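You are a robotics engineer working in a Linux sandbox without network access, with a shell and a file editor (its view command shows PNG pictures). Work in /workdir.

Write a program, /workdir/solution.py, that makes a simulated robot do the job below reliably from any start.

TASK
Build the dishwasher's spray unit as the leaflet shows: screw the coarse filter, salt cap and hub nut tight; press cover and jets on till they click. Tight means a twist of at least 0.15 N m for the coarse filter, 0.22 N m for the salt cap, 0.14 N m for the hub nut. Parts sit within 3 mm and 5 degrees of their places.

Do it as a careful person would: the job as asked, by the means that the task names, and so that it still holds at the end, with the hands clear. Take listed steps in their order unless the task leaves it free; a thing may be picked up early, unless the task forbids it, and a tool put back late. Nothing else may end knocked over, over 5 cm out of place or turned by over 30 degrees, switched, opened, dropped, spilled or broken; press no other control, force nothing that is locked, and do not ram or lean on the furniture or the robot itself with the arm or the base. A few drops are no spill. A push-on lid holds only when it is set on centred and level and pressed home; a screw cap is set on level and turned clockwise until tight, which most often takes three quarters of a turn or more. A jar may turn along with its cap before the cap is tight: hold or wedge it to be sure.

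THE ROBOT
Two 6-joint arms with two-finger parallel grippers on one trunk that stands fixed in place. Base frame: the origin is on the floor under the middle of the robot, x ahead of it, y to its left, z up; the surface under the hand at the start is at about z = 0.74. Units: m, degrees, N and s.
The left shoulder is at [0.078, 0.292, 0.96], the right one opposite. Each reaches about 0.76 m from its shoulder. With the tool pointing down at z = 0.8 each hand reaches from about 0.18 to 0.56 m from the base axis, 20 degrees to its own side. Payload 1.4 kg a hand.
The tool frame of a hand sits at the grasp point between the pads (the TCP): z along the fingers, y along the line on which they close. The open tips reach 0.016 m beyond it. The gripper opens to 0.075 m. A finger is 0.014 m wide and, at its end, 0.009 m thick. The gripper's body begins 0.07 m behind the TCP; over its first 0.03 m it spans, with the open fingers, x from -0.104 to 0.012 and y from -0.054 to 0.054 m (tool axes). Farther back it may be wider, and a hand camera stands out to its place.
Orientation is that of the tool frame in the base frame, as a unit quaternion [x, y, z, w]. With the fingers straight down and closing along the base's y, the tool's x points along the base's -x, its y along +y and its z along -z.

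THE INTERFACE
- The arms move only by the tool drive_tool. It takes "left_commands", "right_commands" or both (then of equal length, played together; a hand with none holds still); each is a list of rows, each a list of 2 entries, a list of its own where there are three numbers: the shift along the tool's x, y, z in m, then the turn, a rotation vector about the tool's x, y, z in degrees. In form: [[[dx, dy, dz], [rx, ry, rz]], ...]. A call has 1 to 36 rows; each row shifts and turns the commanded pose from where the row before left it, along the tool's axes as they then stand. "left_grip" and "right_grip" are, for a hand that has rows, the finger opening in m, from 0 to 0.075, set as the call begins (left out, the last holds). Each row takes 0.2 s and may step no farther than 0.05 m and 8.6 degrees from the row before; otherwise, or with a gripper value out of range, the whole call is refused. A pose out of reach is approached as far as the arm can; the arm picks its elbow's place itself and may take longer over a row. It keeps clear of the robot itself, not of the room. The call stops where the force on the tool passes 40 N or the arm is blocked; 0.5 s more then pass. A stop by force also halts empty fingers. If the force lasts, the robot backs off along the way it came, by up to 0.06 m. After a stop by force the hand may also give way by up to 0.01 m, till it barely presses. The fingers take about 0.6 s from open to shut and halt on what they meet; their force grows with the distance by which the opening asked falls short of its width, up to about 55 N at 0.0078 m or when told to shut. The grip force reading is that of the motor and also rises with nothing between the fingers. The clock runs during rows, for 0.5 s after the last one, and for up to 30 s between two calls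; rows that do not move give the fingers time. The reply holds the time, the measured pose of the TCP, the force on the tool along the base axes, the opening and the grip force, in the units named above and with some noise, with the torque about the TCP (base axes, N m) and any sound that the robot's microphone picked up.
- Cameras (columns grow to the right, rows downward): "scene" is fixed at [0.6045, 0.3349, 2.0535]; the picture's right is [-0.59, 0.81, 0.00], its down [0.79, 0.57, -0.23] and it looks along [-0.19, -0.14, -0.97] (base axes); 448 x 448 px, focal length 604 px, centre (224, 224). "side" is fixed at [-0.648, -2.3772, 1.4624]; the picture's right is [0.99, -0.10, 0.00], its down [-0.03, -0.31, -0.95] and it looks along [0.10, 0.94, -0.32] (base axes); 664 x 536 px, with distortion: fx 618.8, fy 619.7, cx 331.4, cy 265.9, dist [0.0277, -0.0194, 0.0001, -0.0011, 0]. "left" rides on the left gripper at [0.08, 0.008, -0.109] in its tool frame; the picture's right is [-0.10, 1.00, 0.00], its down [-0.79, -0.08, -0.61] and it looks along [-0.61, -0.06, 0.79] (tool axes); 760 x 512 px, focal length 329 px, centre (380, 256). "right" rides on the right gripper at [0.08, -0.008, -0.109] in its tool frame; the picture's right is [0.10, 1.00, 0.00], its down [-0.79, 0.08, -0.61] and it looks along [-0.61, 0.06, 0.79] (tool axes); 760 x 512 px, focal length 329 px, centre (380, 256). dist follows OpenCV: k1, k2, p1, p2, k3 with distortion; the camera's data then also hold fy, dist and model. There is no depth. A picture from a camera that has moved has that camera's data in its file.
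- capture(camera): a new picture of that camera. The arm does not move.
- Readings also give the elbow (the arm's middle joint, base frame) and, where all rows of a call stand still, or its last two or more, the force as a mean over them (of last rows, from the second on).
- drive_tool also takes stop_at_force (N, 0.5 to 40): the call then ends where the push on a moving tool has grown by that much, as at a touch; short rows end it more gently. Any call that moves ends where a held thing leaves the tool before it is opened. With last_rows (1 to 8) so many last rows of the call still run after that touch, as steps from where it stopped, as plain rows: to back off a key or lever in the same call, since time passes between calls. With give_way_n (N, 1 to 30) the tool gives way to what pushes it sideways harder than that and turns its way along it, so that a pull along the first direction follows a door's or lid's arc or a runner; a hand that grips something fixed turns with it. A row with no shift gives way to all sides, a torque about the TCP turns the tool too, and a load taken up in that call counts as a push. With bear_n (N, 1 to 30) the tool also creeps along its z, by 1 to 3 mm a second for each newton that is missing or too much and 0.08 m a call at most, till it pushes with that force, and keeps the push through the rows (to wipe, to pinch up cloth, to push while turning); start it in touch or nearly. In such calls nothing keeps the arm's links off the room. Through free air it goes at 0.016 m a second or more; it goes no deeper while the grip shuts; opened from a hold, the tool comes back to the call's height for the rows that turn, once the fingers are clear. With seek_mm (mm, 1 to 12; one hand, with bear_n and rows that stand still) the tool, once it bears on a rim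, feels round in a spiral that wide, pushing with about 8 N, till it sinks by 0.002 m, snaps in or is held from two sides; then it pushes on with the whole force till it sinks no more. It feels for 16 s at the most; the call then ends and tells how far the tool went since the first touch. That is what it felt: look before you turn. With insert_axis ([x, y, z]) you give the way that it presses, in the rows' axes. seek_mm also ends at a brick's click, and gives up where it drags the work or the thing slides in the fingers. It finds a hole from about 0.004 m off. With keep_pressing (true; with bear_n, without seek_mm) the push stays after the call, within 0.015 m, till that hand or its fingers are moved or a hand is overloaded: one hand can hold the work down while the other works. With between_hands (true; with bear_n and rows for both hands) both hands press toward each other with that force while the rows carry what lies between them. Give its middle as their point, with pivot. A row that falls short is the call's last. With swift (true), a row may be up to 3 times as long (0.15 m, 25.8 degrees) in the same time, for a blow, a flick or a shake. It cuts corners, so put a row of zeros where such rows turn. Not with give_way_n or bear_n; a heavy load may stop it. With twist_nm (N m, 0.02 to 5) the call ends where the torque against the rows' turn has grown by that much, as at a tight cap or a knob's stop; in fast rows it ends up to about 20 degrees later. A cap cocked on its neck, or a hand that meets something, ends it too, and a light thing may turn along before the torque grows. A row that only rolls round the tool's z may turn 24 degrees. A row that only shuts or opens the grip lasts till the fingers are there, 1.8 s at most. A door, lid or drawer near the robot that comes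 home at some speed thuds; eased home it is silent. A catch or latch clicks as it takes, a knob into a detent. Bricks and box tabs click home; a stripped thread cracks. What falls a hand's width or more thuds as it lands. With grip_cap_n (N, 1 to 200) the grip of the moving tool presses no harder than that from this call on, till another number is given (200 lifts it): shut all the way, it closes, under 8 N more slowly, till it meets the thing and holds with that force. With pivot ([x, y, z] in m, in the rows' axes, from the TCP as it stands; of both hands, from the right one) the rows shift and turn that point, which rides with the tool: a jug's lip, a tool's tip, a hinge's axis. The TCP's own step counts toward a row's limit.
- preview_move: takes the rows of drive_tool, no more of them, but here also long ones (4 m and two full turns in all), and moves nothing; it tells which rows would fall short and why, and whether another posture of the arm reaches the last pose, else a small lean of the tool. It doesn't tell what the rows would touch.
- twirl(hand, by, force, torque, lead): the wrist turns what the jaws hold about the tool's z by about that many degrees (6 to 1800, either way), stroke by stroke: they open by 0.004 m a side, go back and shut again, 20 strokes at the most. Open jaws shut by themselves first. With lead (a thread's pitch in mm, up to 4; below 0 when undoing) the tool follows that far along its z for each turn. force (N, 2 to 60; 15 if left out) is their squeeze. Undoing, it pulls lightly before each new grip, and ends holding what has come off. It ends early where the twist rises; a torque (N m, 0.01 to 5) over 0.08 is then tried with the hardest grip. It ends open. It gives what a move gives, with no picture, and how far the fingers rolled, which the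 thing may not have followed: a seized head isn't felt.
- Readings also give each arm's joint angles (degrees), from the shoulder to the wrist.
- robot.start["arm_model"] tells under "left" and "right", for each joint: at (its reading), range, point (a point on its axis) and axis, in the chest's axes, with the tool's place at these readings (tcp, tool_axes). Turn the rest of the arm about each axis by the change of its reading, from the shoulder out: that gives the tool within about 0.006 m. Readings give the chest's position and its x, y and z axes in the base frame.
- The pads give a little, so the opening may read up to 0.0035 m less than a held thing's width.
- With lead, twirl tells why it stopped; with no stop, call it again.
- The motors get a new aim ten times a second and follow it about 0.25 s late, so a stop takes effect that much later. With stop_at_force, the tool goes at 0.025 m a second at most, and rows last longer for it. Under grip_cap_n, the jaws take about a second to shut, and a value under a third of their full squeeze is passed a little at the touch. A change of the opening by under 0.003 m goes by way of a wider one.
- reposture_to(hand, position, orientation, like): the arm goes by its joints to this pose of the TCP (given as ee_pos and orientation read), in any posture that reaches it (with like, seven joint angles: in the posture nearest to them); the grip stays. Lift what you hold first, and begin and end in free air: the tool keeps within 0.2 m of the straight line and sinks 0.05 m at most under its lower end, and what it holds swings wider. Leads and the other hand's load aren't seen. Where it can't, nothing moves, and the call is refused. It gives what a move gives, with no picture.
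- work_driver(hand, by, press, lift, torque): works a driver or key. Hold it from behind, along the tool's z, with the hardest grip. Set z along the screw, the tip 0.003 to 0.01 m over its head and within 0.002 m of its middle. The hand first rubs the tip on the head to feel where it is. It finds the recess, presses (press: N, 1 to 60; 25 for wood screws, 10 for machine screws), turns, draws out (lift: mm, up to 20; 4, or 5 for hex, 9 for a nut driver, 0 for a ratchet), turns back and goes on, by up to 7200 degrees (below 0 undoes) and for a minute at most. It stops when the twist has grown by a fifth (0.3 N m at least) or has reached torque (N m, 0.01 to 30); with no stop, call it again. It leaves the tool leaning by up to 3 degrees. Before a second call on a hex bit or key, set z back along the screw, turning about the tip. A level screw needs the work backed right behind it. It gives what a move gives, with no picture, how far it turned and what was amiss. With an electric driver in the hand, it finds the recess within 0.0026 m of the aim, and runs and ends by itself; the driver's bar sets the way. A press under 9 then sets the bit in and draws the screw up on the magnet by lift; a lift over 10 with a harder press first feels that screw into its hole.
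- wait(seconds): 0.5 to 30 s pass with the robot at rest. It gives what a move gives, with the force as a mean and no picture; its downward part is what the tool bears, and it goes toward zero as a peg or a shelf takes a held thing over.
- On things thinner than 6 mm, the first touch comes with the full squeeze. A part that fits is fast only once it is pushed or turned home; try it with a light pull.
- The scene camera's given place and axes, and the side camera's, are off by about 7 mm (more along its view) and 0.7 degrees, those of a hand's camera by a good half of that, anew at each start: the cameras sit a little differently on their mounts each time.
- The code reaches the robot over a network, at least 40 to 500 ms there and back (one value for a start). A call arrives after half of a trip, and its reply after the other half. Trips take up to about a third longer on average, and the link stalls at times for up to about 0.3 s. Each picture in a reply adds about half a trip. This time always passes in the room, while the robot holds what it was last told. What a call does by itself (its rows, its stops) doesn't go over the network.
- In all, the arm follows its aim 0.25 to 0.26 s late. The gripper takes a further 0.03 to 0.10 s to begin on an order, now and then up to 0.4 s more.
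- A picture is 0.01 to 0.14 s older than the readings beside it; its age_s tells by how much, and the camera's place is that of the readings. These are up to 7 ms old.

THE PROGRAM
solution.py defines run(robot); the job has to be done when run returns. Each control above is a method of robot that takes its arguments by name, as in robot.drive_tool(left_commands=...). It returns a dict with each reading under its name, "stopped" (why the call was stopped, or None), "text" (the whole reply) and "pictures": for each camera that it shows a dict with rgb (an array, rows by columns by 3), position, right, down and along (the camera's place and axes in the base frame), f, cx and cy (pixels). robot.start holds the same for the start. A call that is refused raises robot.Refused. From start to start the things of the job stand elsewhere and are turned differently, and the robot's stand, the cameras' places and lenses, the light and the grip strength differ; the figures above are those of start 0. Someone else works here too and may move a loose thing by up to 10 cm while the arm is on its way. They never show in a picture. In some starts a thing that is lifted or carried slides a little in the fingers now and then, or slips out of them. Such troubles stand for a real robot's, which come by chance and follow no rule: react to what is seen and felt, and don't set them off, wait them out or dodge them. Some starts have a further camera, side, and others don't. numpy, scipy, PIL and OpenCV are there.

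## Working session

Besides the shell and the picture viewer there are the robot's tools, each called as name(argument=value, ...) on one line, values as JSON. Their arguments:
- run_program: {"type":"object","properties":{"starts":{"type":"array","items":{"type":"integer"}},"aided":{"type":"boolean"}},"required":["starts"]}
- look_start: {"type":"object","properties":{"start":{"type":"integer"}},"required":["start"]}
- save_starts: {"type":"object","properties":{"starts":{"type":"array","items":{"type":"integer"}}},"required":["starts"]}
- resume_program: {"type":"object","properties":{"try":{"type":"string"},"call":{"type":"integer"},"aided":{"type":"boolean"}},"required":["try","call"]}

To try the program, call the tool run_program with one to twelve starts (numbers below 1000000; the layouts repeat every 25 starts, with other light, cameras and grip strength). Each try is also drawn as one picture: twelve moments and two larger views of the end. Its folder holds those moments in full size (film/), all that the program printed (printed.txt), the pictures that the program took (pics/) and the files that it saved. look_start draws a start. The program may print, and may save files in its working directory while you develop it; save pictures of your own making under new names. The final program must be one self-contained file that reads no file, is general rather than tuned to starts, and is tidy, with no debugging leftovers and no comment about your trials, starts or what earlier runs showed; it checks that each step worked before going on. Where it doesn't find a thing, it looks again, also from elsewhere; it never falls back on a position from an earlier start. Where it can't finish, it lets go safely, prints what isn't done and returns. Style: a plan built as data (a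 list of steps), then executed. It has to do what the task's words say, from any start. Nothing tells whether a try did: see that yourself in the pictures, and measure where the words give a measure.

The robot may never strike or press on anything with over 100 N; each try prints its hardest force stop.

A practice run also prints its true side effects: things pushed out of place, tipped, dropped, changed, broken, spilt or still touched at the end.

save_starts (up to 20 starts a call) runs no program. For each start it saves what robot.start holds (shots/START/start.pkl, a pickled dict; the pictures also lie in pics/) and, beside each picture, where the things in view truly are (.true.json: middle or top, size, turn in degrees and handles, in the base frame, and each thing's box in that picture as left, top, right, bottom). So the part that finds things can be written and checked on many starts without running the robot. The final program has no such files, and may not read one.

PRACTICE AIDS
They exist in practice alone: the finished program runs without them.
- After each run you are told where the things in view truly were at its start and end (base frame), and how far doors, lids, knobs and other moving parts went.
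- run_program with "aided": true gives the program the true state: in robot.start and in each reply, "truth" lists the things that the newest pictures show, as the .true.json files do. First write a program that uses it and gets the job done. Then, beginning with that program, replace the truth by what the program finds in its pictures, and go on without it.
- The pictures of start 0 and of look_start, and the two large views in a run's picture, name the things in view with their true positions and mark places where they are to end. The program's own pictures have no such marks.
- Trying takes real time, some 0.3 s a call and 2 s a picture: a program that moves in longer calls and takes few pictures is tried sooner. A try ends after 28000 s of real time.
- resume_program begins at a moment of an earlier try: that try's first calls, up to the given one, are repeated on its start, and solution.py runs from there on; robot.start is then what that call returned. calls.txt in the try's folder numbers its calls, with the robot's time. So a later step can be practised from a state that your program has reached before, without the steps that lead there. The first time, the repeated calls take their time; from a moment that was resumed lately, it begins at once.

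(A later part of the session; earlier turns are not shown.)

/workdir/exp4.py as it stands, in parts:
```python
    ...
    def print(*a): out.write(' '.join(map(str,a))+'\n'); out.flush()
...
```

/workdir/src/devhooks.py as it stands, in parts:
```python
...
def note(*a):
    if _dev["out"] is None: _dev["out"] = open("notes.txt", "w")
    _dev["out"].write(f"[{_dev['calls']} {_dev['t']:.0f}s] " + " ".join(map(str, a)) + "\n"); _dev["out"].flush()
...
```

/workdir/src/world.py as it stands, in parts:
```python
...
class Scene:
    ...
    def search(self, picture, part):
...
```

run_program(starts=[2,21,24,13,7,15,0,18,9,11])

```text
start 2: the program ran to its end; ended at 1517 s after 876 calls; force stops 0; side effects: sp jet1 is still touched; picture: runs/034_start2/film.png
truly, at the start (base frame, m): drain valve middle [0.325, -0.035, 0.751], turned 83.0 degrees; mesh plate middle [0.348, 0.451, 0.749], turned -80.0 degrees; fine filter middle [0.469, 0.171, 0.773], turned -165.0 degrees; salt seal middle [0.415, -0.057, 0.756], turned -106.0 degrees; bearing washer middle [0.394, -0.128, 0.757], turned -106.0 degrees; spray arm middle [0.525, 0.412, 0.749], turned 79.0 degrees; pump cover middle [0.319, 0.061, 0.748], turned 5.0 degrees; coarse filter middle [0.532, -0.132, 0.768], turned 3.0 degrees; salt cap middle [0.533, -0.016, 0.75], turned 79.0 degrees; hub nut middle [0.315, -0.161, 0.749], turned 168.0 degrees; orange jet middle [0.521, 0.075, 0.748], turned -19.0 degrees; white jet middle [0.417, -0.182, 0.746], turned -5.0 degrees; white jet middle [0.242, -0.15, 0.746], turned 67.0 degrees; crumb catcher middle [0.26, -0.225, 0.765], turned -90.0 degrees; trap body middle [0.368, -0.275, 0.779], turned 80.0 degrees; washer rest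 middle [0.406, -0.087, 0.747], turned -106.0 degrees
truly, at the end (base frame, m): drain valve middle [0.325, -0.035, 0.751], turned 83.0 degrees; mesh plate middle [0.348, 0.451, 0.749], turned -80.0 degrees; fine filter middle [0.469, 0.171, 0.773], turned -165.0 degrees; salt seal middle [0.415, -0.057, 0.756], turned -106.0 degrees; spray arm middle [0.31, 0.185, 0.853], turned -158.0 degrees; pump cover middle [0.319, 0.061, 0.748], turned 5.0 degrees; coarse filter middle [0.532, -0.132, 0.768], turned 3.0 degrees; salt cap middle [0.533, -0.016, 0.75], turned 79.0 degrees; hub nut middle [0.31, 0.185, 0.87], turned -3.0 degrees; orange jet middle [0.188, 0.139, 0.886], turned 80.0 degrees; white jet middle [0.417, -0.182, 0.746], turned -5.0 degrees; white jet middle [0.242, -0.15, 0.746], turned 67.0 degrees; trap bottom middle [0.26, -0.315, 0.768], turned -78.0 degrees; trap body middle [0.368, -0.275, 0.779], turned 80.0 degrees; crumb catcher middle [0.26, -0.225, 0.765], turned -90.0 degrees; washer rest middle [0.406, -0.087, 0.747], turned -106.0 degrees

start 21: the program ran to its end; ended at 1699 s after 954 calls; force stops 0; side effects: sp jet1 is still touched; picture: runs/034_start21/film.png
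truly, at the start (base frame, m): drain valve middle [0.335, -0.183, 0.751], turned 44.0 degrees; mesh plate middle [0.35, 0.435, 0.749], turned 167.0 degrees; fine filter middle [0.474, 0.291, 0.773], turned 54.0 degrees; salt seal middle [0.45, -0.082, 0.756], turned -97.0 degrees; bearing washer middle [0.442, -0.156, 0.757], turned -97.0 degrees; spray arm middle [0.559, 0.277, 0.749], turned -92.0 degrees; pump cover middle [0.456, 0.14, 0.748], turned 101.0 degrees; coarse filter middle [0.337, -0.047, 0.768], turned -53.0 degrees; salt cap middle [0.603, -0.051, 0.75], turned 144.0 degrees; hub nut middle [0.258, -0.143, 0.749], turned -30.0 degrees; orange jet middle [0.553, 0.082, 0.748], turned -57.0 degrees; orange jet middle [0.435, -0.209, 0.748], turned -157.0 degrees; white jet middle [0.506, 0.018, 0.746], turned 79.0 degrees; white jet middle [0.543, 0.028, 0.746], turned -43.0 degrees; crumb catcher middle [0.31, -0.275, 0.765], turned -90.0 degrees; washer rest middle [0.446, -0.114, 0.747], turned -97.0 degrees
truly, at the end (base frame, m): drain valve middle [0.335, -0.183, 0.751], turned 44.0 degrees; mesh plate middle [0.35, 0.435, 0.749], turned 167.0 degrees; fine filter middle [0.474, 0.291, 0.773], turned 54.0 degrees; salt seal middle [0.45, -0.082, 0.756], turned -97.0 degrees; bearing washer middle [0.36, 0.135, 0.841], turned 134.0 degrees; spray arm middle [0.36, 0.135, 0.853], turned -52.0 degrees; pump cover middle [0.456, 0.14, 0.748], turned 101.0 degrees; coarse filter middle [0.337, -0.047, 0.768], turned -53.0 degrees; salt cap middle [0.603, -0.051, 0.75], turned 144.0 degrees; hub nut middle [0.36, 0.135, 0.87], turned -64.0 degrees; orange jet middle [0.553, 0.082, 0.748], turned -57.0 degrees; orange jet middle [0.286, 0.236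, 0.882], turned -49.0 degrees; white jet middle [0.506, 0.018, 0.746], turned 79.0 degrees; white jet middle [0.543, 0.028, 0.746], turned -43.0 degrees; trap bottom middle [0.31, -0.365, 0.768], turned -78.0 degrees; crumb catcher middle [0.31, -0.275, 0.765], turned -90.0 degrees

start 24: the program ran to its end; ended at 2279 s after 1007 calls; force stops 0; side effects: sp jet0 is still touched; picture: runs/034_start24/film.png
truly, at the start (base frame, m): drain valve middle [0.394, -0.151, 0.751], turned 110.0 degrees; mesh plate middle [0.318, 0.418, 0.749], turned 96.0 degrees; fine filter middle [0.546, 0.1, 0.773], turned 1.0 degrees; salt seal middle [0.419, -0.025, 0.756], turned -105.0 degrees; bearing washer middle [0.4, -0.097, 0.757], turned -105.0 degrees; spray arm middle [0.56, 0.325, 0.749], turned -92.0 degrees; pump cover middle [0.311, -0.118, 0.748], turned 8.0 degrees; coarse filter middle [0.476, 0.331, 0.768], turned 174.0 degrees; salt cap middle [0.517, 0.011, 0.75], turned -92.0 degrees; hub nut middle [0.591, -0.095, 0.749], turned 28.0 degrees; orange jet middle [0.512, -0.105, 0.748], turned 54.0 degrees; white jet middle [0.296, -0.053, 0.746], turned -35.0 degrees; white jet middle [0.533, -0.185, 0.746], turned 164.0 degrees; crumb catcher middle [0.31, -0.275, 0.765], turned -90.0 degrees; washer rest middle [0.411, -0.056, 0.747], turned -105.0 degrees; trap body middle [0.418, -0.325, 0.779], turned 80.0 degrees
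truly, at the end (base frame, m): drain valve middle [0.394, -0.151, 0.751], turned 110.0 degrees; mesh plate middle [0.318, 0.418, 0.749], turned 96.0 degrees; fine filter middle [0.546, 0.1, 0.773], turned 1.0 degrees; salt seal middle [0.419, -0.025, 0.756], turned -105.0 degrees; bearing washer middle [0.36, 0.135, 0.841], turned -169.0 degrees; spray arm middle [0.36, 0.135, 0.853], turned -49.0 degrees; pump cover middle [0.311, -0.118, 0.748], turned 8.0 degrees; coarse filter middle [0.476, 0.331, 0.768], turned 174.0 degrees; salt cap middle [0.517, 0.011, 0.75], turned -92.0 degrees; hub nut middle [0.36, 0.135, 0.87], turned 53.0 degrees; orange jet middle [0.276, 0.234, 0.89], turned -77.0 degrees; white jet middle [0.296, -0.053, 0.746], turned -35.0 degrees; white jet middle [0.533, -0.185, 0.746], turned 164.0 degrees; trap bottom middle [0.31, -0.365, 0.768], turned -78.0 degrees; crumb catcher middle [0.31, -0.275, 0.765], turned -90.0 degrees; trap body middle [0.418, -0.325, 0.779], turned 80.0 degrees

start 13: the program ran to its end; ended at 1776 s after 979 calls; force stops 0; side effects: sp jet0 is still touched; picture: runs/034_start13/film.png
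truly, at the start (base frame, m): drain valve middle [0.457, 0.042, 0.751], turned -80.0 degrees; mesh plate middle [0.342, 0.46, 0.749], turned 35.0 degrees; fine filter middle [0.262, -0.069, 0.773], turned 166.0 degrees; salt seal middle [0.403, -0.02, 0.756], turned -83.0 degrees; bearing washer middle [0.413, -0.094, 0.757], turned -83.0 degrees; spray arm middle [0.532, 0.318, 0.749], turned -92.0 degrees; pump cover middle [0.312, -0.158, 0.748], turned 102.0 degrees; coarse filter middle [0.526, 0.101, 0.768], turned -104.0 degrees; salt cap middle [0.53, -0.052, 0.75], turned 69.0 degrees; hub nut middle [0.452, -0.157, 0.749], turned 7.0 degrees; orange jet middle [0.434, 0.228, 0.748], turned -180.0 degrees; white jet middle [0.327, 0.062, 0.746], turned -46.0 degrees; white jet middle [0.237, -0.157, 0.746], turned 15.0 degrees; crumb catcher middle [0.26, -0.225, 0.765], turned -90.0 degrees; trap body middle [0.368, -0.275, 0.779], turned 80.0 degrees; washer rest middle [0.407, -0.052, 0.747], turned -83.0 degrees
truly, at the end (base frame, m): drain valve middle [0.457, 0.042, 0.751], turned -80.0 degrees; fine filter middle [0.262, -0.069, 0.773], turned 166.0 degrees; salt seal middle [0.402, -0.019, 0.756], turned -84.0 degrees; spray arm middle [0.31, 0.185, 0.853], turned 92.0 degrees; pump cover middle [0.312, -0.158, 0.748], turned 102.0 degrees; coarse filter middle [0.526, 0.101, 0.768], turned -104.0 degrees; salt cap middle [0.53, -0.052, 0.75], turned 69.0 degrees; hub nut middle [0.31, 0.185, 0.87], turned -155.0 degrees; orange jet middle [0.308, 0.063, 0.883], turned 169.0 degrees; white jet middle [0.237, -0.157, 0.746], turned 15.0 degrees; washer rest middle [0.406, -0.051, 0.747], turned -84.0 degrees; trap bottom middle [0.26, -0.315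, 0.768], turned -78.0 degrees; trap body middle [0.368, -0.275, 0.779], turned 80.0 degrees; crumb catcher middle [0.26, -0.225, 0.765], turned -90.0 degrees; cone washer middle [0.485, -0.375, 0.752], turned -90.0 degrees; large seal middle [0.485, -0.29, 0.758], turned -90.0 degrees

start 7: the program ran to its end; ended at 2103 s after 1079 calls; force stops 0; side effects: sp jet0 is still touched; picture: runs/034_start7/film.png
truly, at the start (base frame, m): drain valve middle [0.546, -0.075, 0.751], turned -20.0 degrees; mesh plate middle [0.389, 0.328, 0.749], turned -102.0 degrees; fine filter middle [0.629, -0.019, 0.773], turned 4.0 degrees; salt seal middle [0.48, -0.118, 0.756], turned -90.0 degrees; bearing washer middle [0.48, -0.192, 0.757], turned -90.0 degrees; spray arm middle [0.581, 0.282, 0.749], turned -100.0 degrees; pump cover middle [0.542, 0.005, 0.748], turned 175.0 degrees; coarse filter middle [0.332, -0.112, 0.768], turned 176.0 degrees; salt cap middle [0.583, -0.271, 0.75], turned -34.0 degrees; hub nut middle [0.314, -0.195, 0.749], turned 26.0 degrees; orange jet middle [0.377, -0.171, 0.748], turned -4.0 degrees; orange jet middle [0.554, -0.133, 0.748], turned -116.0 degrees; white jet middle [0.648, -0.128, 0.746], turned -159.0 degrees; white jet middle [0.415, -0.06, 0.746], turned -141.0 degrees; crumb catcher middle [0.36, -0.325, 0.765], turned -90.0 degrees; washer rest middle [0.48, -0.15, 0.747], turned -90.0 degrees
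truly, at the end (base frame, m): drain valve middle [0.546, -0.075, 0.751], turned -20.0 degrees; mesh plate middle [0.389, 0.328, 0.749], turned -102.0 degrees; fine filter middle [0.629, -0.019, 0.773], turned 4.0 degrees; salt seal middle [0.48, -0.118, 0.756], turned -90.0 degrees; bearing washer middle [0.41, 0.085, 0.841], turned -113.0 degrees; spray arm middle [0.41, 0.085, 0.853], turned -118.0 degrees; pump cover middle [0.542, 0.005, 0.748], turned 175.0 degrees; coarse filter middle [0.332, -0.112, 0.768], turned 176.0 degrees; salt cap middle [0.583, -0.271, 0.75], turned -34.0 degrees; hub nut middle [0.41, 0.085, 0.87], turned 18.0 degrees; orange jet middle [0.469, 0.199, 0.906], turned -86.0 degrees; orange jet middle [0.554, -0.133, 0.748], turned -116.0 degrees; white jet middle [0.648, -0.128, 0.746], turned -159.0 degrees; white jet middle [0.415, -0.06, 0.746], turned -141.0 degrees; trap bottom middle [0.36, -0.415, 0.768], turned -78.0 degrees; crumb catcher middle [0.36, -0.325, 0.765], turned -90.0 degrees

start 15: the program ran to its end; ended at 823 s after 416 calls; force stops 0; side effects: sp jet1 is still touched; picture: runs/034_start15/film.png
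truly, at the start (base frame, m): drain valve middle [0.311, -0.047, 0.751], turned 142.0 degrees; mesh plate middle [0.389, 0.33, 0.749], turned -100.0 degrees; fine filter middle [0.536, 0.007, 0.773], turned 128.0 degrees; salt seal middle [0.406, -0.124, 0.756], turned -97.0 degrees; bearing washer middle [0.397, -0.197, 0.757], turned -97.0 degrees; spray arm middle [0.602, 0.298, 0.749], turned 111.0 degrees; pump cover middle [0.613, 0.066, 0.748], turned 4.0 degrees; coarse filter middle [0.532, -0.112, 0.768], turned 28.0 degrees; salt cap middle [0.587, -0.276, 0.75], turned -132.0 degrees; hub nut middle [0.323, -0.23, 0.749], turned -61.0 degrees; orange jet middle [0.448, -0.055, 0.748], turned -4.0 degrees; orange jet middle [0.325, -0.157, 0.748], turned -33.0 degrees; white jet middle [0.499, -0.276, 0.746], turned -166.0 degrees; white jet middle [0.372, -0.281, 0.746], turned -82.0 degrees; crumb catcher middle [0.36, -0.325, 0.765], turned -90.0 degrees; washer rest middle [0.402, -0.156, 0.747], turned -97.0 degrees
truly, at the end (base frame, m): drain valve middle [0.311, -0.047, 0.751], turned 142.0 degrees; mesh plate middle [0.389, 0.33, 0.749], turned -100.0 degrees; fine filter middle [0.536, 0.007, 0.773], turned 128.0 degrees; salt seal middle [0.406, -0.124, 0.756], turned -97.0 degrees; bearing washer middle [0.41, 0.085, 0.841], turned 98.0 degrees; spray arm middle [0.41, 0.085, 0.853], turned -105.0 degrees; pump cover middle [0.613, 0.066, 0.748], turned 4.0 degrees; coarse filter middle [0.532, -0.112, 0.768], turned 28.0 degrees; salt cap middle [0.587, -0.276, 0.75], turned -132.0 degrees; hub nut middle [0.41, 0.085, 0.87], turned -157.0 degrees; orange jet middle [0.448, -0.055, 0.748], turned -4.0 degrees; orange jet middle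 [0.419, -0.043, 0.847], turned -51.0 degrees; white jet middle [0.499, -0.276, 0.746], turned -166.0 degrees; white jet middle [0.372, -0.281, 0.746], turned -82.0 degrees; washer rest middle [0.402, -0.156, 0.747], turned -97.0 degrees; crumb catcher middle [0.36, -0.325, 0.765], turned -90.0 degrees

start 0: the program ran to its end; ended at 733 s after 481 calls; force stops 0; side effects: none; picture: runs/034_start0/film.png
truly, at the start (base frame, m): drain valve middle [0.528, 0.185, 0.751], turned -108.0 degrees; mesh plate middle [0.327, 0.44, 0.749], turned 82.0 degrees; fine filter middle [0.561, 0.122, 0.773], turned -91.0 degrees; salt seal middle [0.475, 0.031, 0.756], turned -110.0 degrees; bearing washer middle [0.45, -0.039, 0.757], turned -110.0 degrees; spray arm middle [0.567, 0.403, 0.749], turned -94.0 degrees; pump cover middle [0.362, -0.021, 0.748], turned 89.0 degrees; coarse filter middle [0.568, 0.035, 0.768], turned -178.0 degrees; salt cap middle [0.589, -0.092, 0.75], turned -110.0 degrees; hub nut middle [0.478, 0.197, 0.749], turned 10.0 degrees; orange jet middle [0.267, 0.227, 0.748], turned 7.0 degrees; orange jet middle [0.379, 0.048, 0.748], turned 151.0 degrees; white jet middle [0.361, -0.149, 0.746], turned -124.0 degrees; white jet middle [0.309, 0.021, 0.746], turned -19.0 degrees; crumb catcher middle [0.31, -0.225, 0.765], turned -90.0 degrees; washer rest middle [0.464, 0.001, 0.747], turned -110.0 degrees
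truly, at the end (base frame, m): drain valve middle [0.247, -0.015, 0.751], turned 137.0 degrees; mesh plate middle [0.327, 0.44, 0.749], turned 82.0 degrees; fine filter middle [0.561, 0.122, 0.773], turned -91.0 degrees; salt seal middle [0.463, 0.404, 0.742], turned 29.0 degrees; bearing washer middle [0.45, -0.039, 0.757], turned -110.0 degrees; spray arm middle [0.567, 0.403, 0.749], turned -94.0 degrees; pump cover middle [0.362, -0.021, 0.748], turned 89.0 degrees; coarse filter middle [0.568, 0.035, 0.768], turned -178.0 degrees; salt cap middle [0.589, -0.092, 0.75], turned -110.0 degrees; hub nut middle [0.478, 0.197, 0.749], turned 10.0 degrees; orange jet middle [0.379, 0.048, 0.748], turned 151.0 degrees; white jet middle [0.361, -0.149, 0.746], turned -124.0 degrees; white jet middle [0.309, 0.021, 0.746], turned -19.0 degrees; trap bottom middle [0.31, -0.315, 0.768], turned -78.0 degrees; trap body middle [0.418, -0.275, 0.779], turned 80.0 degrees; crumb catcher middle [0.31, -0.225, 0.765], turned -90.0 degrees

start 18: the program ran to its end; ended at 720 s after 475 calls; force stops 0; side effects: none; picture: runs/034_start18/film.png
truly, at the start (base frame, m): drain valve middle [0.429, 0.164, 0.751], turned -24.0 degrees; mesh plate middle [0.298, 0.351, 0.749], turned -66.0 degrees; fine filter middle [0.435, 0.088, 0.773], turned 54.0 degrees; salt seal middle [0.362, -0.157, 0.756], turned -101.0 degrees; bearing washer middle [0.349, -0.23, 0.757], turned -101.0 degrees; spray arm middle [0.484, 0.298, 0.749], turned -91.0 degrees; pump cover middle [0.446, -0.01, 0.748], turned 131.0 degrees; coarse filter middle [0.484, -0.093, 0.768], turned 94.0 degrees; salt cap middle [0.509, -0.271, 0.75], turned 10.0 degrees; hub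 nut middle [0.233, -0.237, 0.749], turned 171.0 degrees; orange jet middle [0.273, -0.034, 0.748], turned 160.0 degrees; orange jet middle [0.427, -0.104, 0.748], turned -117.0 degrees; white jet middle [0.492, -0.174, 0.746], turned -150.0 degrees; white jet middle [0.531, -0.163, 0.746], turned 15.0 degrees; washer rest middle [0.356, -0.189, 0.747], turned -101.0 degrees; crumb catcher middle [0.26, -0.325, 0.765], turned -90.0 degrees
truly, at the end (base frame, m): drain valve middle [0.418, 0.407, 0.751], turned 4.0 degrees; mesh plate middle [0.298, 0.351, 0.749], turned -66.0 degrees; fine filter middle [0.435, 0.088, 0.773], turned 54.0 degrees; salt seal middle [0.254, -0.135, 0.742], turned -160.0 degrees; bearing washer middle [0.347, -0.231, 0.757], turned -102.0 degrees; spray arm middle [0.484, 0.298, 0.749], turned -91.0 degrees; pump cover middle [0.446, -0.01, 0.748], turned 131.0 degrees; coarse filter middle [0.484, -0.093, 0.768], turned 94.0 degrees; salt cap middle [0.509, -0.271, 0.75], turned 10.0 degrees; hub nut middle [0.233, -0.237, 0.749], turned 171.0 degrees; orange jet middle [0.273, -0.034, 0.748], turned 160.0 degrees; washer rest middle [0.356, -0.19, 0.747], turned -102.0 degrees; crumb catcher middle [0.26, -0.325, 0.765], turned -90.0 degrees; trap body middle [0.368, -0.375, 0.779], turned 80.0 degrees; trap bottom middle [0.26, -0.415, 0.768], turned -78.0 degrees; large seal middle [0.485, -0.39, 0.758], turned -90.0 degrees

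start 9: the program ran to its end; ended at 936 s after 557 calls; force stops 0; side effects: sp seal is still touched; picture: runs/034_start9/film.png
truly, at the start (base frame, m): drain valve middle [0.322, -0.175, 0.751], turned -37.0 degrees; mesh plate middle [0.423, 0.411, 0.749], turned -148.0 degrees; fine filter middle [0.55, 0.213, 0.773], turned -125.0 degrees; salt seal middle [0.505, -0.093, 0.756], turned -93.0 degrees; bearing washer middle [0.5, -0.167, 0.757], turned -93.0 degrees; spray arm middle [0.633, 0.354, 0.749], turned -89.0 degrees; pump cover middle [0.409, -0.009, 0.748], turned -117.0 degrees; coarse filter middle [0.612, -0.046, 0.768], turned -156.0 degrees; salt cap middle [0.634, -0.179, 0.75], turned -45.0 degrees; hub nut middle [0.363, -0.104, 0.749], turned -6.0 degrees; orange jet middle [0.326, -0.059, 0.748], turned 145.0 degrees; orange jet middle [0.318, 0.192, 0.748], turned -141.0 degrees; white jet middle [0.431, -0.19, 0.746], turned 6.0 degrees; white jet middle [0.331, -0.014, 0.746], turned -88.0 degrees; crumb catcher middle [0.36, -0.275, 0.765], turned -90.0 degrees; trap bottom middle [0.36, -0.365, 0.768], turned -78.0 degrees
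truly, at the end (base frame, m): drain valve middle [0.538, 0.331, 0.751], turned -125.0 degrees; mesh plate middle [0.423, 0.411, 0.749], turned -148.0 degrees; fine filter middle [0.55, 0.213, 0.773], turned -125.0 degrees; salt seal middle [0.41, 0.057, 0.85], turned -84.0 degrees; bearing washer middle [0.5, -0.167, 0.757], turned -93.0 degrees; spray arm middle [0.633, 0.354, 0.749], turned -89.0 degrees; pump cover middle [0.409, -0.009, 0.748], turned -117.0 degrees; coarse filter middle [0.612, -0.046, 0.768], turned -156.0 degrees; salt cap middle [0.634, -0.179, 0.75], turned -45.0 degrees; hub nut middle [0.363, -0.104, 0.749], turned -6.0 degrees; orange jet middle [0.326, -0.059, 0.748], turned 145.0 degrees; white jet middle [0.431, -0.19, 0.746], turned 6.0 degrees; white jet middle [0.331, -0.014, 0.746], turned -88.0 degrees; washer rest middle [0.503, -0.125, 0.747], turned -93.0 degrees; crumb catcher middle [0.36, -0.275, 0.765], turned -90.0 degrees; leaflet middle [0.78, 0.167, 0.873], turned -89.0 degrees
probe failed there is no free place for it

start 11: the program ran to its end; ended at 984 s after 540 calls; force stops 0; side effects: none; picture: runs/034_start11/film.png
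truly, at the start (base frame, m): drain valve middle [0.493, -0.073, 0.751], turned 81.0 degrees; mesh plate middle [0.427, 0.361, 0.749], turned -105.0 degrees; fine filter middle [0.615, 0.051, 0.773], turned -87.0 degrees; salt seal middle [0.497, -0.146, 0.756], turned -78.0 degrees; bearing washer middle [0.513, -0.219, 0.757], turned -78.0 degrees; spray arm middle [0.601, 0.317, 0.749], turned 79.0 degrees; pump cover middle [0.57, 0.122, 0.748], turned 60.0 degrees; coarse filter middle [0.597, -0.073, 0.768], turned 0.0 degrees; salt cap middle [0.646, -0.189, 0.75], turned 32.0 degrees; hub nut middle [0.355, -0.144, 0.749], turned 101.0 degrees; orange jet middle [0.321, -0.19, 0.748], turned -95.0 degrees; orange jet middle [0.416, -0.055, 0.748], turned -41.0 degrees; white jet middle [0.581, -0.16, 0.746], turned 122.0 degrees; white jet middle [0.382, -0.279, 0.746], turned 98.0 degrees; trap bottom middle [0.36, -0.415, 0.768], turned -78.0 degrees; crumb catcher middle [0.36, -0.325, 0.765], turned -90.0 degrees
truly, at the end (base frame, m): drain valve middle [0.419, -0.196, 0.751], turned 75.0 degrees; mesh plate middle [0.427, 0.361, 0.749], turned -105.0 degrees; fine filter middle [0.615, 0.051, 0.773], turned -87.0 degrees; salt seal middle [0.317, -0.255, 0.742], turned 13.0 degrees; bearing washer middle [0.513, -0.219, 0.757], turned -78.0 degrees; spray arm middle [0.601, 0.317, 0.749], turned 79.0 degrees; pump cover middle [0.57, 0.122, 0.748], turned 60.0 degrees; coarse filter middle [0.597, -0.073, 0.768], turned 0.0 degrees; salt cap middle [0.646, -0.189, 0.75], turned 32.0 degrees; hub nut middle [0.355, -0.144, 0.749], turned 101.0 degrees; orange jet middle [0.321, -0.19, 0.748], turned -95.0 degrees; orange jet middle [0.416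, -0.055, 0.748], turned -41.0 degrees; white jet middle [0.581, -0.16, 0.746], turned 122.0 degrees; white jet middle [0.382, -0.279, 0.746], turned 98.0 degrees; crumb catcher middle [0.36, -0.325, 0.765], turned -90.0 degrees; trap bottom middle [0.36, -0.415, 0.768], turned -78.0 degrees
```

```bash
cd /workdir; for s in 2 21 24 13 7 15; do echo $s $(grep TRIAL runs/034_start$s/notes.txt | awk '{printf "%s/%s:%s ", $4,$6,substr($7,1,1)}'); done; cat runs/034_start*/notes.txt | grep TRIAL | awk '{n[$4" "$7]++} END {for (k in n) print k,n[k]}' | sort; grep "TRIAL 0" runs/034_start{2,21,13}/notes.txt | cut -d' ' -f1,6- | sed 's/runs.034_start//; s/notes.txt//; s/  */ /g; s/\[ /[/g; s/ \]/]/g; s/yaw //g' | cut -c1-520 | head -12
```

```text
2 0/90:F 1/90:M 2/90:L 3/90:F 0/48:M 1/48:F 2/48:F 3/48:F 0/90:M 1/90:F 2/90:M 3/90:F 0/48:M 1/48:L 2/48:F 3/48:M 0/90:L 1/90:F 2/90:F 3/90:M 0/132:F 1/132:F 2/132:F 3/132:F
21 0/-90:F 1/-90:L 2/-90:F 3/-90:F 0/-132:L 1/-132:F 2/-132:F 3/-132:F 0/-90:F 1/-90:F 2/-90:F 3/-90:F 0/-132:M 1/-132:F 2/-48:L 3/-48:F 0/-90:F 1/-90:F 2/-90:M 3/-90:M 0/-132:M 1/-138:M 2/-138:M 3/-138:M
24 0/-90:M 1/-90:F 2/-90:M 3/-90:M 0/-132:M 1/-132:M 2/-132:M 3/-132:M 0/-90:M 1/-90:M 2/-90:M 3/-90:M 0/-132:M 1/-132:M 2/-132:M 3/-132:M 0/-90:M 1/-90:M 2/-90:M 3/-90:M 0/-138:M 1/-138:M 2/-138:M 3/-138:M
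13 0/90:F 1/90:F 2/90:F 3/90:F 0/42:M 1/42:L 2/42:L 3/42:L 0/90:M 1/90:M 2/90:M 3/90:L 0/42:F 1/42:M 2/42:M 3/42:M 0/90:M 1/90:M 2/90:M 3/90:M 0/42:M 1/42:M 2/42:M 3/42:M
7 0/-90:M 1/-90:F 2/-90:F 3/-90:F 0/-132:M 1/-132:M 2/-132:F 3/-138:M 0/-90:M 1/-54:M 2/-66:M 3/132:M 1/42:M 2/42:M 3/138:M 1/54:M 2/54:M 3/48:M 0/42:M 1/138:M 3/42:M
15 0/90:F 1/90:F 2/90:F 3/90:M
0 FIRST 8
0 LATER 2
0 MISS 19
1 FIRST 12
1 LATER 3
1 MISS 16
2 FIRST 11
2 LATER 3
2 MISS 16
3 FIRST 10
3 LATER 2
3 MISS 19
2/:[283 90 FIRST <0.81 -0.3 peg[0.4 0.1 1.8] jet[-0.1 -0.6 14.8]> <0.82 -0.3 peg[0.6 0. 1.7] jet[-0.9 -1.6 10.3]> <0.87 -0.1 peg[-0.3 0.3 0.2] jet[-0.1 -0.7 7.8]> <0.80 -0.2 peg[-0. -0.2 -0.3] jet[-0.2 -0.5 5.8]> <0.80 -0.5 peg[0.6 -0.1 -0.9] jet[-0.4 -0.3 3.5]> <0.78 -0.5 peg[0.9 -0.4 -1.7] jet[-0.1 -0.5 2.3]> <0.78 -0.6 peg[0.9 -0.6 -1.9] jet[-0.1 -0.7 1.7]> [1. -0.1 -1.4]
2/:[402 48 MISS <0.91 0.1 peg[-0.3 0.7 -0.3] jet[1.1 -0. 12.9]> <0.93 0.0 peg[-0.1 0.3 0.4] jet[-1.1 -0.1 10.4]> <0.93 0.1 peg[-0.2 0.6 -0.5] jet[-0.6 -0.3 7.2]> <0.91 0.1 peg[-0.3 0.7 -0.6] jet[-0.8 -0.2 7.]> <0.90 2.1 peg[-3. 4.1 -0.2] jet[-0.7 0.2 3.8]> <0.90 2.2 peg[-3.2 3.9 -0.8] jet[-1.2 -0.1 3.4]> <0.90 2.2 peg[-3.5 3.9 -3.5] jet[-1.3 0.3 -0.2]> [-0.2 1.1 -1.6] <0.91 2.2 peg[-3.4 3.6 -5.] jet[-0.1 0.5 -2.4]> P22 False [-0.6 0.7 0.5] seek False [-1.6 -0.8 -6.]
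2/:[505 90 MISS <0.83 -0.3 peg[0.6 -0.2 1.1] jet[0.5 0.1 13.7]> <0.84 -0.3 peg[0.7 -0.1 0.8] jet[0.2 0.3 10.4]> <0.83 -0.2 peg[0.2 -0. 1.] jet[0. 0.5 8.3]> <0.79 -0.3 peg[0.3 -0.3 0.8] jet[0.4 0.2 6.2]> <0.40 4.8 peg[-10.8 0.6 -1.2] jet[-0.3 0.1 3.9]> <0.36 5.5 peg[-12.3 0.6 -0.1] jet[-0.3 0. 2.4]> <0.36 2.8 peg[-6.1 0. -0.1] jet[-0.1 0.4 0.3]> [0.5 0.6 -36.8] <0.26 4.3 peg[-9.4 -0.1 -4.2] jet[0.5 0.5 -36.7]> P22 False [1.9 0.8 -44.3] seek False [-1. -0.4 -46.]
2/:[630 48 MISS <0.91 0.1 peg[0.7 0.8 -0.1] jet[-0.4 0.2 13.6]> <0.90 0.1 peg[0.1 0.3 -0.3] jet[-0.7 -0.6 9.3]> <0.89 0.2 peg[0.1 0.7 -0.6] jet[-0.1 -0.4 8.9]> <0.87 0.2 peg[0.3 0.8 -0.8] jet[-0.1 -0.2 6.]> <0.87 0.2 peg[0.1 0.6 -0.9] jet[-0.2 -0.4 4.3]> <0.92 -9.2 peg[17.1 -11.9 -0.4] jet[-0.8 -0. 2.1]> <0.50 -7.1 peg[14.8 -10.1 -2.6] jet[-0.4 -0.1 -0.3]> [1.8 0.5 -8.3] <0.30 -6.9 peg[13.1 -10.2 -8.4] jet[1.2 0.7 -8.3]> P22 False [1.6 -0.2 -6.2] seek False [0.1 -1.1 -11.9]
2/:[736 90 LATER <0.86 -0.2 peg[0.7 0.1 1.2] jet[-0.2 -0.5 14.]> <0.88 -0.1 peg[0.5 0.2 1.] jet[-1.8 -0.4 9.7]> <0.89 -0.2 peg[0.3 0. 1.] jet[-1.8 -0.5 8.]> <0.88 -0.2 peg[0.4 0.2 1.2] jet[-1.7 -0.3 6.1]> <0.87 -0.2 peg[0.5 0.1 1.2] jet[-1.9 -0.3 4.3]> <0.83 1.4 peg[-3.2 0.8 0.5] jet[-1.9 0.4 1.9]> <0.86 1.4 peg[-3. 0.3 -0.8] jet[-1.8 0.1 0.5]> [-1.1 -1. -0.6] <0.82 0.8 peg[-2.1 -0.7 -2.] jet[-1.2 -0.9 -0.7]> P22 True [-1.8 -0.6 -6.]
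2/:[829 132 FIRST <0.93 -0.2 peg[0.5 -0.3 0.2] jet[0.1 0.1 14.1]> <0.92 -0.2 peg[0.3 -0.9 -0.3] jet[0.1 -0.4 9.7]> <0.94 -0.2 peg[0.3 -0.7 0.] jet[-0.2 -0.1 7.4]> <0.95 -0.2 peg[0.3 -0.7 -0.2] jet[-0. -0.3 7.]> <0.97 -0.3 peg[0.4 -0.7 0.] jet[0.7 -0. 4.4]> <0.97 -0.2 peg[0.1 -0.7 0.1] jet[0.4 0.1 1.8]> <0.92 -0.7 peg[1.7 0.1 -2.1] jet[0. -0.3 0.1]> [0.7 -0.1 -8.4]
21/:[360 -90 FIRST <0.84 -0.1 peg[0. -0.2 0.4] jet[-0.2 0.2 14.]> <0.84 -0.1 peg[-0.1 -0.3 0.6] jet[0.3 0.2 9.6]> <0.83 -0.1 peg[0.1 -0.3 0.7] jet[-0. 0.2 8.9]> <0.81 -0.1 peg[-0.1 -0.3 0.5] jet[-0.6 0.4 6.8]> <0.90 0.1 peg[0.8 -0.8 0.8] jet[0.3 0.4 3.4]> <0.83 0.1 peg[0.8 -0.4 -2.4] jet[0.2 -0.4 2.2]> <0.83 0.2 peg[0.9 -0.2 -2.5] jet[0.1 -0.3 1.5]> [0.6 -0.1 -2.3]
21/:[463 -132 LATER <0.94 0.2 peg[0.3 0.4 -0.6] jet[0.4 0.4 13.4]> <0.88 0.3 peg[0.4 0.5 -0.1] jet[-0.1 0.6 11.7]> <0.97 0.2 peg[0.2 0.6 -0.7] jet[0.2 0.7 6.9]> <0.97 0.2 peg[0.2 0.6 -0.8] jet[0.1 1. 6.6]> <0.96 0.2 peg[0.3 0.3 -0.4] jet[0.1 0.6 3.6]> <0.98 1.9 peg[3.4 -2.3 -1.] jet[0.2 0.3 1.5]> <0.98 2.0 peg[3.4 -2.2 -1.4] jet[0.2 0.5 1.3]> [1. -1.4 -2.1] <0.98 1.1 peg[2. -1.1 -2.7] jet[0.4 -1.2 -1.2]> P22 True [0.9 -2. -6.4]
21/:[557 -90 FIRST <0.87 -0.2 peg[0.3 -0.8 0.2] jet[0.1 -0.1 14.]> <0.88 -0.1 peg[-0.2 -0.7 0.1] jet[1.1 0.4 9.9]> <0.90 -0.1 peg[-0. -0.7 0.2] jet[1.4 0.2 8.4]> <0.90 -0.1 peg[0.1 -0.4 0.2] jet[1.4 0.5 5.6]> <0.88 -0.1 peg[-0.2 -0.6 0.1] jet[0.6 0.3 4.7]> <0.88 -0.1 peg[-0.1 -0.5 0.] jet[0.9 0.3 2.2]> <0.83 -0.0 peg[-0.2 0. -2.1] jet[1.2 0.9 -0.6]> [0.1 -1.1 -8.5]
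21/:[652 -132 MISS <0.93 0.0 peg[0.2 -0. 0.9] jet[-0.6 -0.1 14.5]> <0.95 0.1 peg[0.3 -0.4 1.9] jet[-1.4 -0.3 11.1]> <0.86 0.1 peg[0.4 -0.1 0.7] jet[-0.7 0.3 7.6]> <0.93 0.2 peg[0.4 -0.1 1.3] jet[-0.7 0.2 5.8]> <0.87 0.1 peg[0.5 -0.2 0.6] jet[-0.7 0.2 4.7]> <0.34 2.6 peg[4.6 -3.8 -3.2] jet[-1.2 0.1 1.7]> <0.29 6.4 peg[11.3 -9.6 -7.4] jet[-1.2 -0.2 -0.5]> [-1.7 -0.8 -20.6] <0.35 1.5 peg[2.7 -3.1 2.4] jet[-1.7 -1. -20.6]> P22 False [-0.8 -1.6 -20.5] seek False [-2.6 -3.4 -22.3]
21/:[751 -90 FIRST <0.90 0.1 peg[0.1 0.6 0.2] jet[0.6 -0.1 13.7]> <0.90 0.1 peg[-0.1 0.2 -0.2] jet[0.1 0.1 9.3]> <0.89 0.1 peg[-0.2 0.5 -0.] jet[0.5 0.5 7.8]> <0.90 0.1 peg[-0.3 0.2 -0.1] jet[-0.1 0.2 5.9]> <0.88 0.1 peg[0.3 0. 0.6] jet[1. -0.3 3.3]> <0.90 0.0 peg[-0.2 -0.1 0.1] jet[0.6 -0.1 2.5]> <0.88 0.2 peg[0.4 0.3 0.3] jet[0.2 0. -0.]> [1. 0.1 -9.1]
21/:[867 -132 MISS <0.91 0.1 peg[0.1 0.2 0.5] jet[0.1 -0.2 14.]> <0.90 0.1 peg[0.1 0.6 -0.1] jet[-0.1 0.3 11.3]> <0.88 0.1 peg[0.1 0.5 -0.5] jet[0.5 0.2 7.2]> <0.89 0.1 peg[0.1 0.5 -0.4] jet[0.5 0.2 7.1]> <0.98 3.0 peg[4.3 -3.3 -1.4] jet[-0.1 0.3 3.6]> <0.97 3.0 peg[4.4 -3.2 -3.3] jet[-0. 0.4 1.6]> <0.93 3.1 peg[5. -3.5 -3.7] jet[0.2 0.1 0.5]> [0.2 -1. 1.6] <0.97 2.9 peg[4.4 -3.2 -2.9] jet[0. -0.7 1.5]> P22 False [1.3 -0.5 -4.1] seek False [1. 1.2 -6.6]
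```

```bash
cd /workdir; cat > an44.py <<'E'
import re,sys
for run in sys.argv[1:]:
    print(run); cur=[]
    for l in open(f'runs/{run}/notes.txt'):
        v=re.findall(r'\[\s*(-?\d+\.\d*)\s+(-?\d+\.\d*)\s+(-?\d+\.\d*)\s+(-?\d+\.\d*)\s+(-?\d+\.\d*)',l)
        if 'in hand' in l: cur=['h%s'%v[-1][4]]
        m=re.search(r'\] (felt|lowered|presented)',l)
        if m: cur.append(m[1][0].upper()+'(%.1f,%.1f)%.0f'%tuple(map(float,v[0][:3])))
        if 'RESULT' in l: print('  ',l.split()[4][0],l.split()[5][0],' '.join(cur).replace('-0.0','0').replace('0.','.'))
E
python3 an44.py 034_start0 034_start18 034_start9 034_start11 | cut -c1-150; cat tmp/seed*.txt | grep FAIL
```

```text
034_start0
   v T h-.2 P(-.4,-.3)18 F(1.7,-.5)4 F(1.5,.2)4 F(1.1,0)3 F(-.7,.5)1 L(-.3,1.2)3 L(-.3,1.2)3
   v T h-.1 P(.5,-.7)18 F(.1,.9)-0 L(.1,.9)3 L(-.3,1.3)3
   v T h-.4 P(-.5,-.1)17 F(.4,-.2)3 F(0,.6)0 L(.1,.7)3 L(.3,1.2)3
   v T h-.1 P(.2,-.2)18 F(.6,-.1)4 F(.7,-.1)4 F(.2,.1)0 L(-.3,1.0)3 L(-.4,.9)3
   v T h-.1 P(-.2,.2)17 F(-.8,-.6)3 F(0,.6)3 F(.3,-.1)1 L(.1,.4)3 L(-.1,.4)3
   v T h-.3 P(.1,-.2)17 F(.3,.4)-1 L(-.4,-.3)3 L(-.6,-.7)3
   v T h.1 P(-.6,.1)17 F(1.1,-.3)5 F(.9,.9)5 F(-.4,.1)1 L(.0,.9)3 L(-.1,.9)3
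   v T h-. P(.2,-.1)17 F(.1,.2)2 L(-.6,-.1)2 L(-.4,.6)2
   v T h.1 P(-.4,.2)17 F(1.1,-.7)5 F(-.6,-.2)-0 L(-.2,-.2)2 L(-1.3,-1.0)2
   v T h.1 P(-.3,-.1)17 F(.0,.9)1 L(-.7,.6)2
   v T h-. P(.4,.1)18 F(2.2,.6)6 F(2.3,.5)6 F(1.5,-1.1)6 F(-.9,-.6)1 L(-.7,.1)2
   v T h.2 P(-.1,-.2)17 F(-.6,.3)2 L(-.1,1.1)2
   v T h-. P(.1,.3)17 F(-.7,-.1)1 L(-.9,-.3)2
   v T h-.1 P(-.1,.1)17 F(.1,.3)0 L(-.8,0)2
   s T h-.5 P(.1,-.2)20 F(.3,-.2)4 F(-1.0,-.4)0 L(-1.3,.1)2 L(-.5,.4)2
   s T h-.3 P(-.3,.0)21 F(-.1,-.7)1 L(-.1,.4)2
   s T h-.4 P(-.5,-.7)21 F(.5,.7)1 L(-.7,.9)2 L(-.7,.9)2
   s T h-.2 P(.2,-.2)21 F(.6,-1.2)3 F(-.3,-.8)-3 L(-.1,.7)2
   s T h.1 P(.2,.1)22 F(-.6,.7)1 L(-.7,-.2)2
   s T h-.4 P(.3,-.1)20 F(.1,-1.3)4 F(.1,-.5)1 L(-.8,.2)2
   s T h.1 P(-.3,-.3)21 F(1.2,-.2)4 F(.5,-.4)1 L(.0,.3)3 L(-.2,.6)2
   s T h-.1 P(.3,.3)21 F(1.2,-.7)4 F(-1.0,-.7)2 F(0,-1.2)2 L(-1.4,-.4)2
   s T h.2 P(.2,-.1)21 F(.6,-1.1)4 F(-.3,-.8)2 L(-.7,.3)2
   s T h-. P(-.1,.3)21 F(-.8,-.3)-1 L(-.8,1.4)2
   s T h-.1 P(.1,-.2)21 F(-.4,.1)2 L(-1.0,-.8)2
   s T h-.1 P(0,-.1)21 F(1.1,-1.1)4 F(-.8,-1.6)2 L(-.7,.1)2
   s T h.1 P(-.1,.2)21 F(2.4,-1.1)5 F(-1.3,-.8)-0 L(-1.2,-.8)1
   s T h-.1 P(-.1,.1)22 F(-.1,-.8)-0 L(-.7,-.1)2
034_start18
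   v T h1. P(.4,.0)18 F(-.4,0)2 L(-1.0,.4)2
   v T h.3 P(-.2,.1)17 F(-.4,-.1)1 L(-.2,-.5)2 L(-.6,-.4)2
   v T h. P(.4,.0)18 F(.1,.5)3 F(-.6,-.1)-0 L(-.1,.0)2 L(-.3,-.1)2
   v T h-.5 P(-1.0,.4)17 F(.7,-1.4)4 F(-.5,.6)1 L(-.2,-.5)2 L(-.6,0)2
   v T h.2 P(-.2,.4)18 F(.2,-.1)0 L(-.2,.1)2 L(-.6,.2)2
   v T h-.3 P(.0,-.5)18 F(.3,0)3 F(-.4,.5)-1 L(.5,.6)2
   v T h-.3 P(-.1,-.2)17 F(-.1,.6)4 F(-.7,.4)-0 L(-.8,.7)2 L(-.8,.5)2
   v T h-.6 P(-.2,.2)17 F(-.5,-.2)3 F(.1,-.3)2 L(-.5,.5)9 L(-.1,0)2 L(-.1,.0)2
   v T h-.1 P(-.9,.8)17 F(1.0,-.1)4 F(-.5,-.1)1 L(-.2,.1)2
   v T h-. P(-.2,-.1)18 F(1.0,-1.3)3 F(.0,-1.0)3 F(-.2,.3)0 L(-.7,.4)2
   v T h.2 P(.2,.1)18 F(1.4,-1.4)4 F(.8,-.6)4 F(-.3,.5)1 L(-.6,.5)2 L(-.7,.5)2
   v T h-.3 P(-.1,0)17 F(-.1,.1)0 L(.9,.7)2
   v T h-.5 P(.1,-.1)17 F(.6,-.2)4 F(-.8,.2)0 L(.1,-.2)2
   v T h.6 P(-.2,.1)18 F(.3,0)4 F(-.3,-.1)3 F(.3,.6)-0 L(.2,.9)2 L(.5,.6)2
   s T h-1.8 P(-.1,.0)22 F(.4,.4)3 F(-.3,.0)1 L(-.3,-.1)1
   s T h-.5 P(.2,-.4)20 F(.1,-.1)0 L(-.5,-.3)1
   s T h-.6 P(-.1,-.3)21 F(1.3,.9)5 F(-.4,.8)1 L(-.1,.1)0
   s T h-.7 P(-.2,.1)21 F(.6,.5)2 F(-.3,-.2)1 L(-.6,-.5)1
   s T h-.4 P(-.1,.1)21 F(-.1,.5)-1 L(.1,-.5)0
   s T h-.2 P(-.3,-.1)21 F(1.1,-.2)0 L(1.5,-.4)1
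   s T h.1 P(1.0,-.1)20 F(-.6,.2)1 L(.4,-.3)1
   s T h-.2 P(.1,-.1)21 F(0,0)-0 L(-.1,-.8)1
   s T h-.4 P(.4,-.1)21 F(.2,.0)2 L(-.1,.3)1
   s T h-.1 P(-.2,.1)21 F(.2,.0)1 L(-1.3,-.2)1
   s T h-.2 P(.3,.1)22 F(-.1,.1)2 L(.0,-.5)0
   s T h-.2 P(.3,.7)22 F(.6,.3)-0 L(-.7,.6)0
   s T h-.1 P(-1.1,-.4)20 F(1.2,.8)5 F(-.5,.4)1 L(.1,0)0
   s T h-.3 P(.2,.1)20 F(-.3,-.5)3 F(-.7,.5)1 L(-.8,-.1)0
034_start9
   v T h.2 P(-.6,-.7)18 F(2.2,-.1)4 F(-.2,0)-0 L(.1,.9)1
   v T h.6 P(-.3,.3)18 F(1.4,-.1)3 F(-.3,-.3)1 L(-.6,-.9)1
   v T h-.5 P(.2,.1)18 F(-.3,.2)-1 L(.1,.3)1
   v T h-.3 P(.1,-.2)17 F(.9,.5)3 F(.9,-.2)-1 L(.3,.7)1
   v T h-.5 P(-.2,.2)18 F(1.3,-1.1)4 F(-.4,.2)0 L(0,0)1
   v T h-.4 P(-.1,-.2)17 F(-1.8,-.2)4 F(-1.7,-1.1)4 F(1.1,.5)0 L(.5,1.0)1
   v T h.1 P(-.4,.2)17 F(.6,-.8)4 F(1.0,-.1)3 F(-.1,.0)0 L(-.5,.0)1
   v T h-.1 P(.0,.3)18 F(-1.4,-.3)5 F(-.9,-.4)5 F(1.2,0)-1 L(.1,1.1)2
   v T h-.3 P(-.1,-.4)18 F(1.4,-.9)4 F(-.2,-.1)-0 L(-.1,.3)2 L(-.2,-.1)2
   v T h-.1 P(-.1,.1)17 F(.5,-.3)3 F(-.1,-.2)-1 L(.3,.2)2
   v T h-.6 P(-.4,.0)17 F(1.4,-.7)3 F(.6,-1.1)3 F(-.1,.9)0 L(.1,.5)1
   v T h.3 P(-2.5,1.1)17 F(1.4,-.5)3 F(.8,-.5)1 L(-.3,-.3)2
   v T h-.1 P(-.3,.0)17 F(-.3,-.1)4 F(.1,.1)4 F(.1,-.7)3 F(.2,.0)1 L(.0,-.1)1
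   v T h-.4 P(.3,.2)17 F(1.1,-.4)3 F(.1,.1)1 L(-.5,.0)2
   s T h1.8 P(.1,-1.1)21 F(.3,2.2)4 F(.2,.8)5 F(.6,-1.5)4 F(-.5,1.5)5 F(.0,-1.3)1 L(-.2,-1.7)2 L(.4,-1.8)3
   s T h. P(-.3,-.5)20 F(.0,.1)0 L(-.5,.1)4 L(-.9,.0)4
   s T h.1 P(-.1,-.2)21 F(.6,-.2)3 F(-.3,-.6)-0 L(0,-.3)4 L(-.2,-.6)3
   s T h-.5 P(-.3,.3)22 F(1.3,2.1)4 F(1.8,1.6)5 F(.4,-1.3)-1 L(.2,-1.3)4 L(-.3,-1.1)4
   s F h-.6 P(-.7,-1.1)19 F(1.2,1.0)5 F(-.4,.2)3 F(1.3,0)4 F(.5,-.4)4 F(-2.3,1.9)6
   s T h-.8 P(.2,.1)20 F(-.6,-.6)-0 L(-1.2,.1)4 L(-1.5,.4)4
   s T h.2 P(.2,.4)21 F(-.8,.4)3 F(.3,.2)0 L(-.2,-.5)4 L(-.4,-.6)4
   s T h-.3 P(.3,.4)23 F(.2,-.1)4 F(-.6,1.3)4 F(0,-1.0)-3 L(.2,-1.4)6 L(.1,-1.2)4 L(.1,-1.3)4
   s T h-.3 P(.0,-.2)21 F(-.1,1.3)4 F(.2,-.4)4 F(.3,.6)4 F(-.2,-.6)2 L(-.1,-.9)4 L(-.4,-1.1)4
   s T h-.8 P(-.3,-.4)21 F(.7,1.6)5 F(.3,-.1)1 L(.3,-1.1)5 L(-.1,-1.1)5
   s T h-.6 P(.1,.0)20 F(-.6,.5)3 F(1.1,-1.0)1 L(.2,-1.0)4 L(0,-1.0)5
   s T h-.6 P(0,.1)22 F(.1,.4)3 F(.0,.2)1 L(-.5,.2)5 L(-.4,-.1)5
   s T h-.1 P(-.3,-.7)20 F(.2,1.5)5 F(-.3,.8)4 F(-.6,.0)2 L(-.3,-.5)6 L(-.5,-.4)6
   s T h-.6 P(-.3,0)21 F(.8,1.1)5 F(.3,.2)3 F(-.4,-.4)3 F(.1,-.2)1 L(.2,-1.0)5 L(-.2,-.3)5
034_start11
   v T h.6 P(1.4,1.3)20 F(-.2,1.9)3 F(-.2,1.5)4 F(.4,.6)-1 L(1.5,0)-0
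   v T h.3 P(0,.2)18 F(-.4,.1)5 F(.4,1.8)4 F(.7,.8)3 F(1.2,.1)-2 L(1.3,.5)3 L(1.9,1.1)1
   v F h.1 P(.2,-.2)18 F(-2.1,-1.0)4 F(-1.4,-.7)4 F(1.6,.6)4 F(.4,1.7)4 F(.1,1.8)4
   v T h.8 P(.3,.4)17 F(.3,2.3)4 F(-.7,.8)4 F(1.0,0)2 L(.4,.9)-0
   v T h.6 P(-.2,.3)18 F(-1.5,-.5)5 F(1.3,.4)4 F(1.9,-.1)0 L(2.1,-.4)0
   v T h-.1 P(.1,.4)16 F(.0,1.5)1 L(1.0,.9)-0
   v F h.7 P(-.4,-.2)17 F(.8,3.8)5 F(.0,1.3)3 F(.9,-.2)5 F(.6,-.4)5 F(-.5,-.9)5
   v T h.7 P(-.1,-.1)17 F(.4,.6)1 L(.1,1.4)0
   v F h.5 P(-.6,-1.2)17 F(1.0,3.1)5 F(1.0,.6)4 F(.8,-.9)5 F(1.2,1.1)4 F(-1.5,-.3)6
   v T h.9 P(.0,-.4)18 F(-.9,1.4)-1 L(-.7,1.7)-0
   v T h.3 P(1.4,.4)19 F(1.2,.3)-1 L(1.1,.4)-0
   v F h.4 P(-2.1,-2.2)14 F(2.3,2.9)7 F(-1.3,-1.5)6 F(1.5,.5)7 F(-.4,-.2)5 F(0,1.5)8
   v T h.5 P(.2,-.4)17 F(.4,1.2)1 L(-.3,2.6)-0
   v T h.3 P(.1,.0)17 F(.3,.6)-1 L(1.0,1.2)-0
   s T h.4 P(-.2,-.5)22 F(-.5,1.0)5 F(.3,-.6)2 L(.2,-1.9)1
   s T h.1 P(-.6,-.4)21 F(1.5,1.0)5 F(1.0,1.3)5 F(-.4,-1.0)1 L(-.1,-1.4)1
   s T h-. P(-.9,-1.7)21 F(-.5,.5)4 F(.4,-.5)-2 L(-.2,-.4)2
   s T h-.3 P(.4,-.5)20 F(.6,-.3)5 F(.1,2.8)5 F(-.1,-.9)2 L(.0,-1.4)2
   s F h-.2 P(-.2,.2)20 F(2.6,1.7)6 F(-.9,1.2)5 F(.1,-.6)4 F(-.2,-.5)4 F(.3,.7)4
   s T h-.4 P(-.3,.1)20 F(2.1,1.1)5 F(-.3,.6)4 F(-.9,0)1 L(-.9,-.4)1
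   s F h-.9 P(.1,-.1)20 F(2.5,.7)5 F(-.1,-.7)4 F(-.8,.6)4 F(.3,-.8)3 F(.5,.6)5
   s T h-.5 P(-.8,.2)22 F(1.9,0)5 F(-.7,.6)0 L(-1.0,-.2)2
   s T h-.2 P(.3,.2)21 F(.0,.7)4 F(-.3,-.8)3 F(.3,.2)1 L(-.4,-.4)1
   s T h-. P(1.3,.4)21 F(.3,-.4)4 F(-.3,.7)4 F(-.5,.2)4 F(.1,-1.1)0 L(0,-1.2)1
   s T h-.4 P(.2,.3)22 F(1.3,.6)5 F(.3,1.6)6 F(-.4,-.5)2 L(.5,-1.4)2
   s T h-.4 P(.3,.2)21 F(-.9,-.2)4 F(0,-.4)2 L(-.4,-1.3)2
   s T h-.2 P(-.4,-.2)21 F(1.2,.8)5 F(-.5,.1)4 F(-.4,.5)4 F(-.3,-.6)2 L(-.4,-.7)3 L(-.6,-.5)3
   s F h-.7 P(-1.9,-.8)19 F(3.4,1.4)6 F(-.6,.1)4 F(-.8,-.4)4 F(2.3,.1)6 F(-.6,-.9)4
3 31s >pump:r11 [ >orange:r8 ] >fine:r13t43 >fine:l12t39 >coarse:l20h FAIL salt cap[  30. -300.] >bearing:r15 >spray:l18t39P >hub:r9 hub:L6t10 >orange:r7
5 24s >pump:l21r-15 [ ] >fine:r10t29 coarse:L7t10 salt:R6t10s150 >hub:r7 FAIL orange jet[-83.  47.]
```

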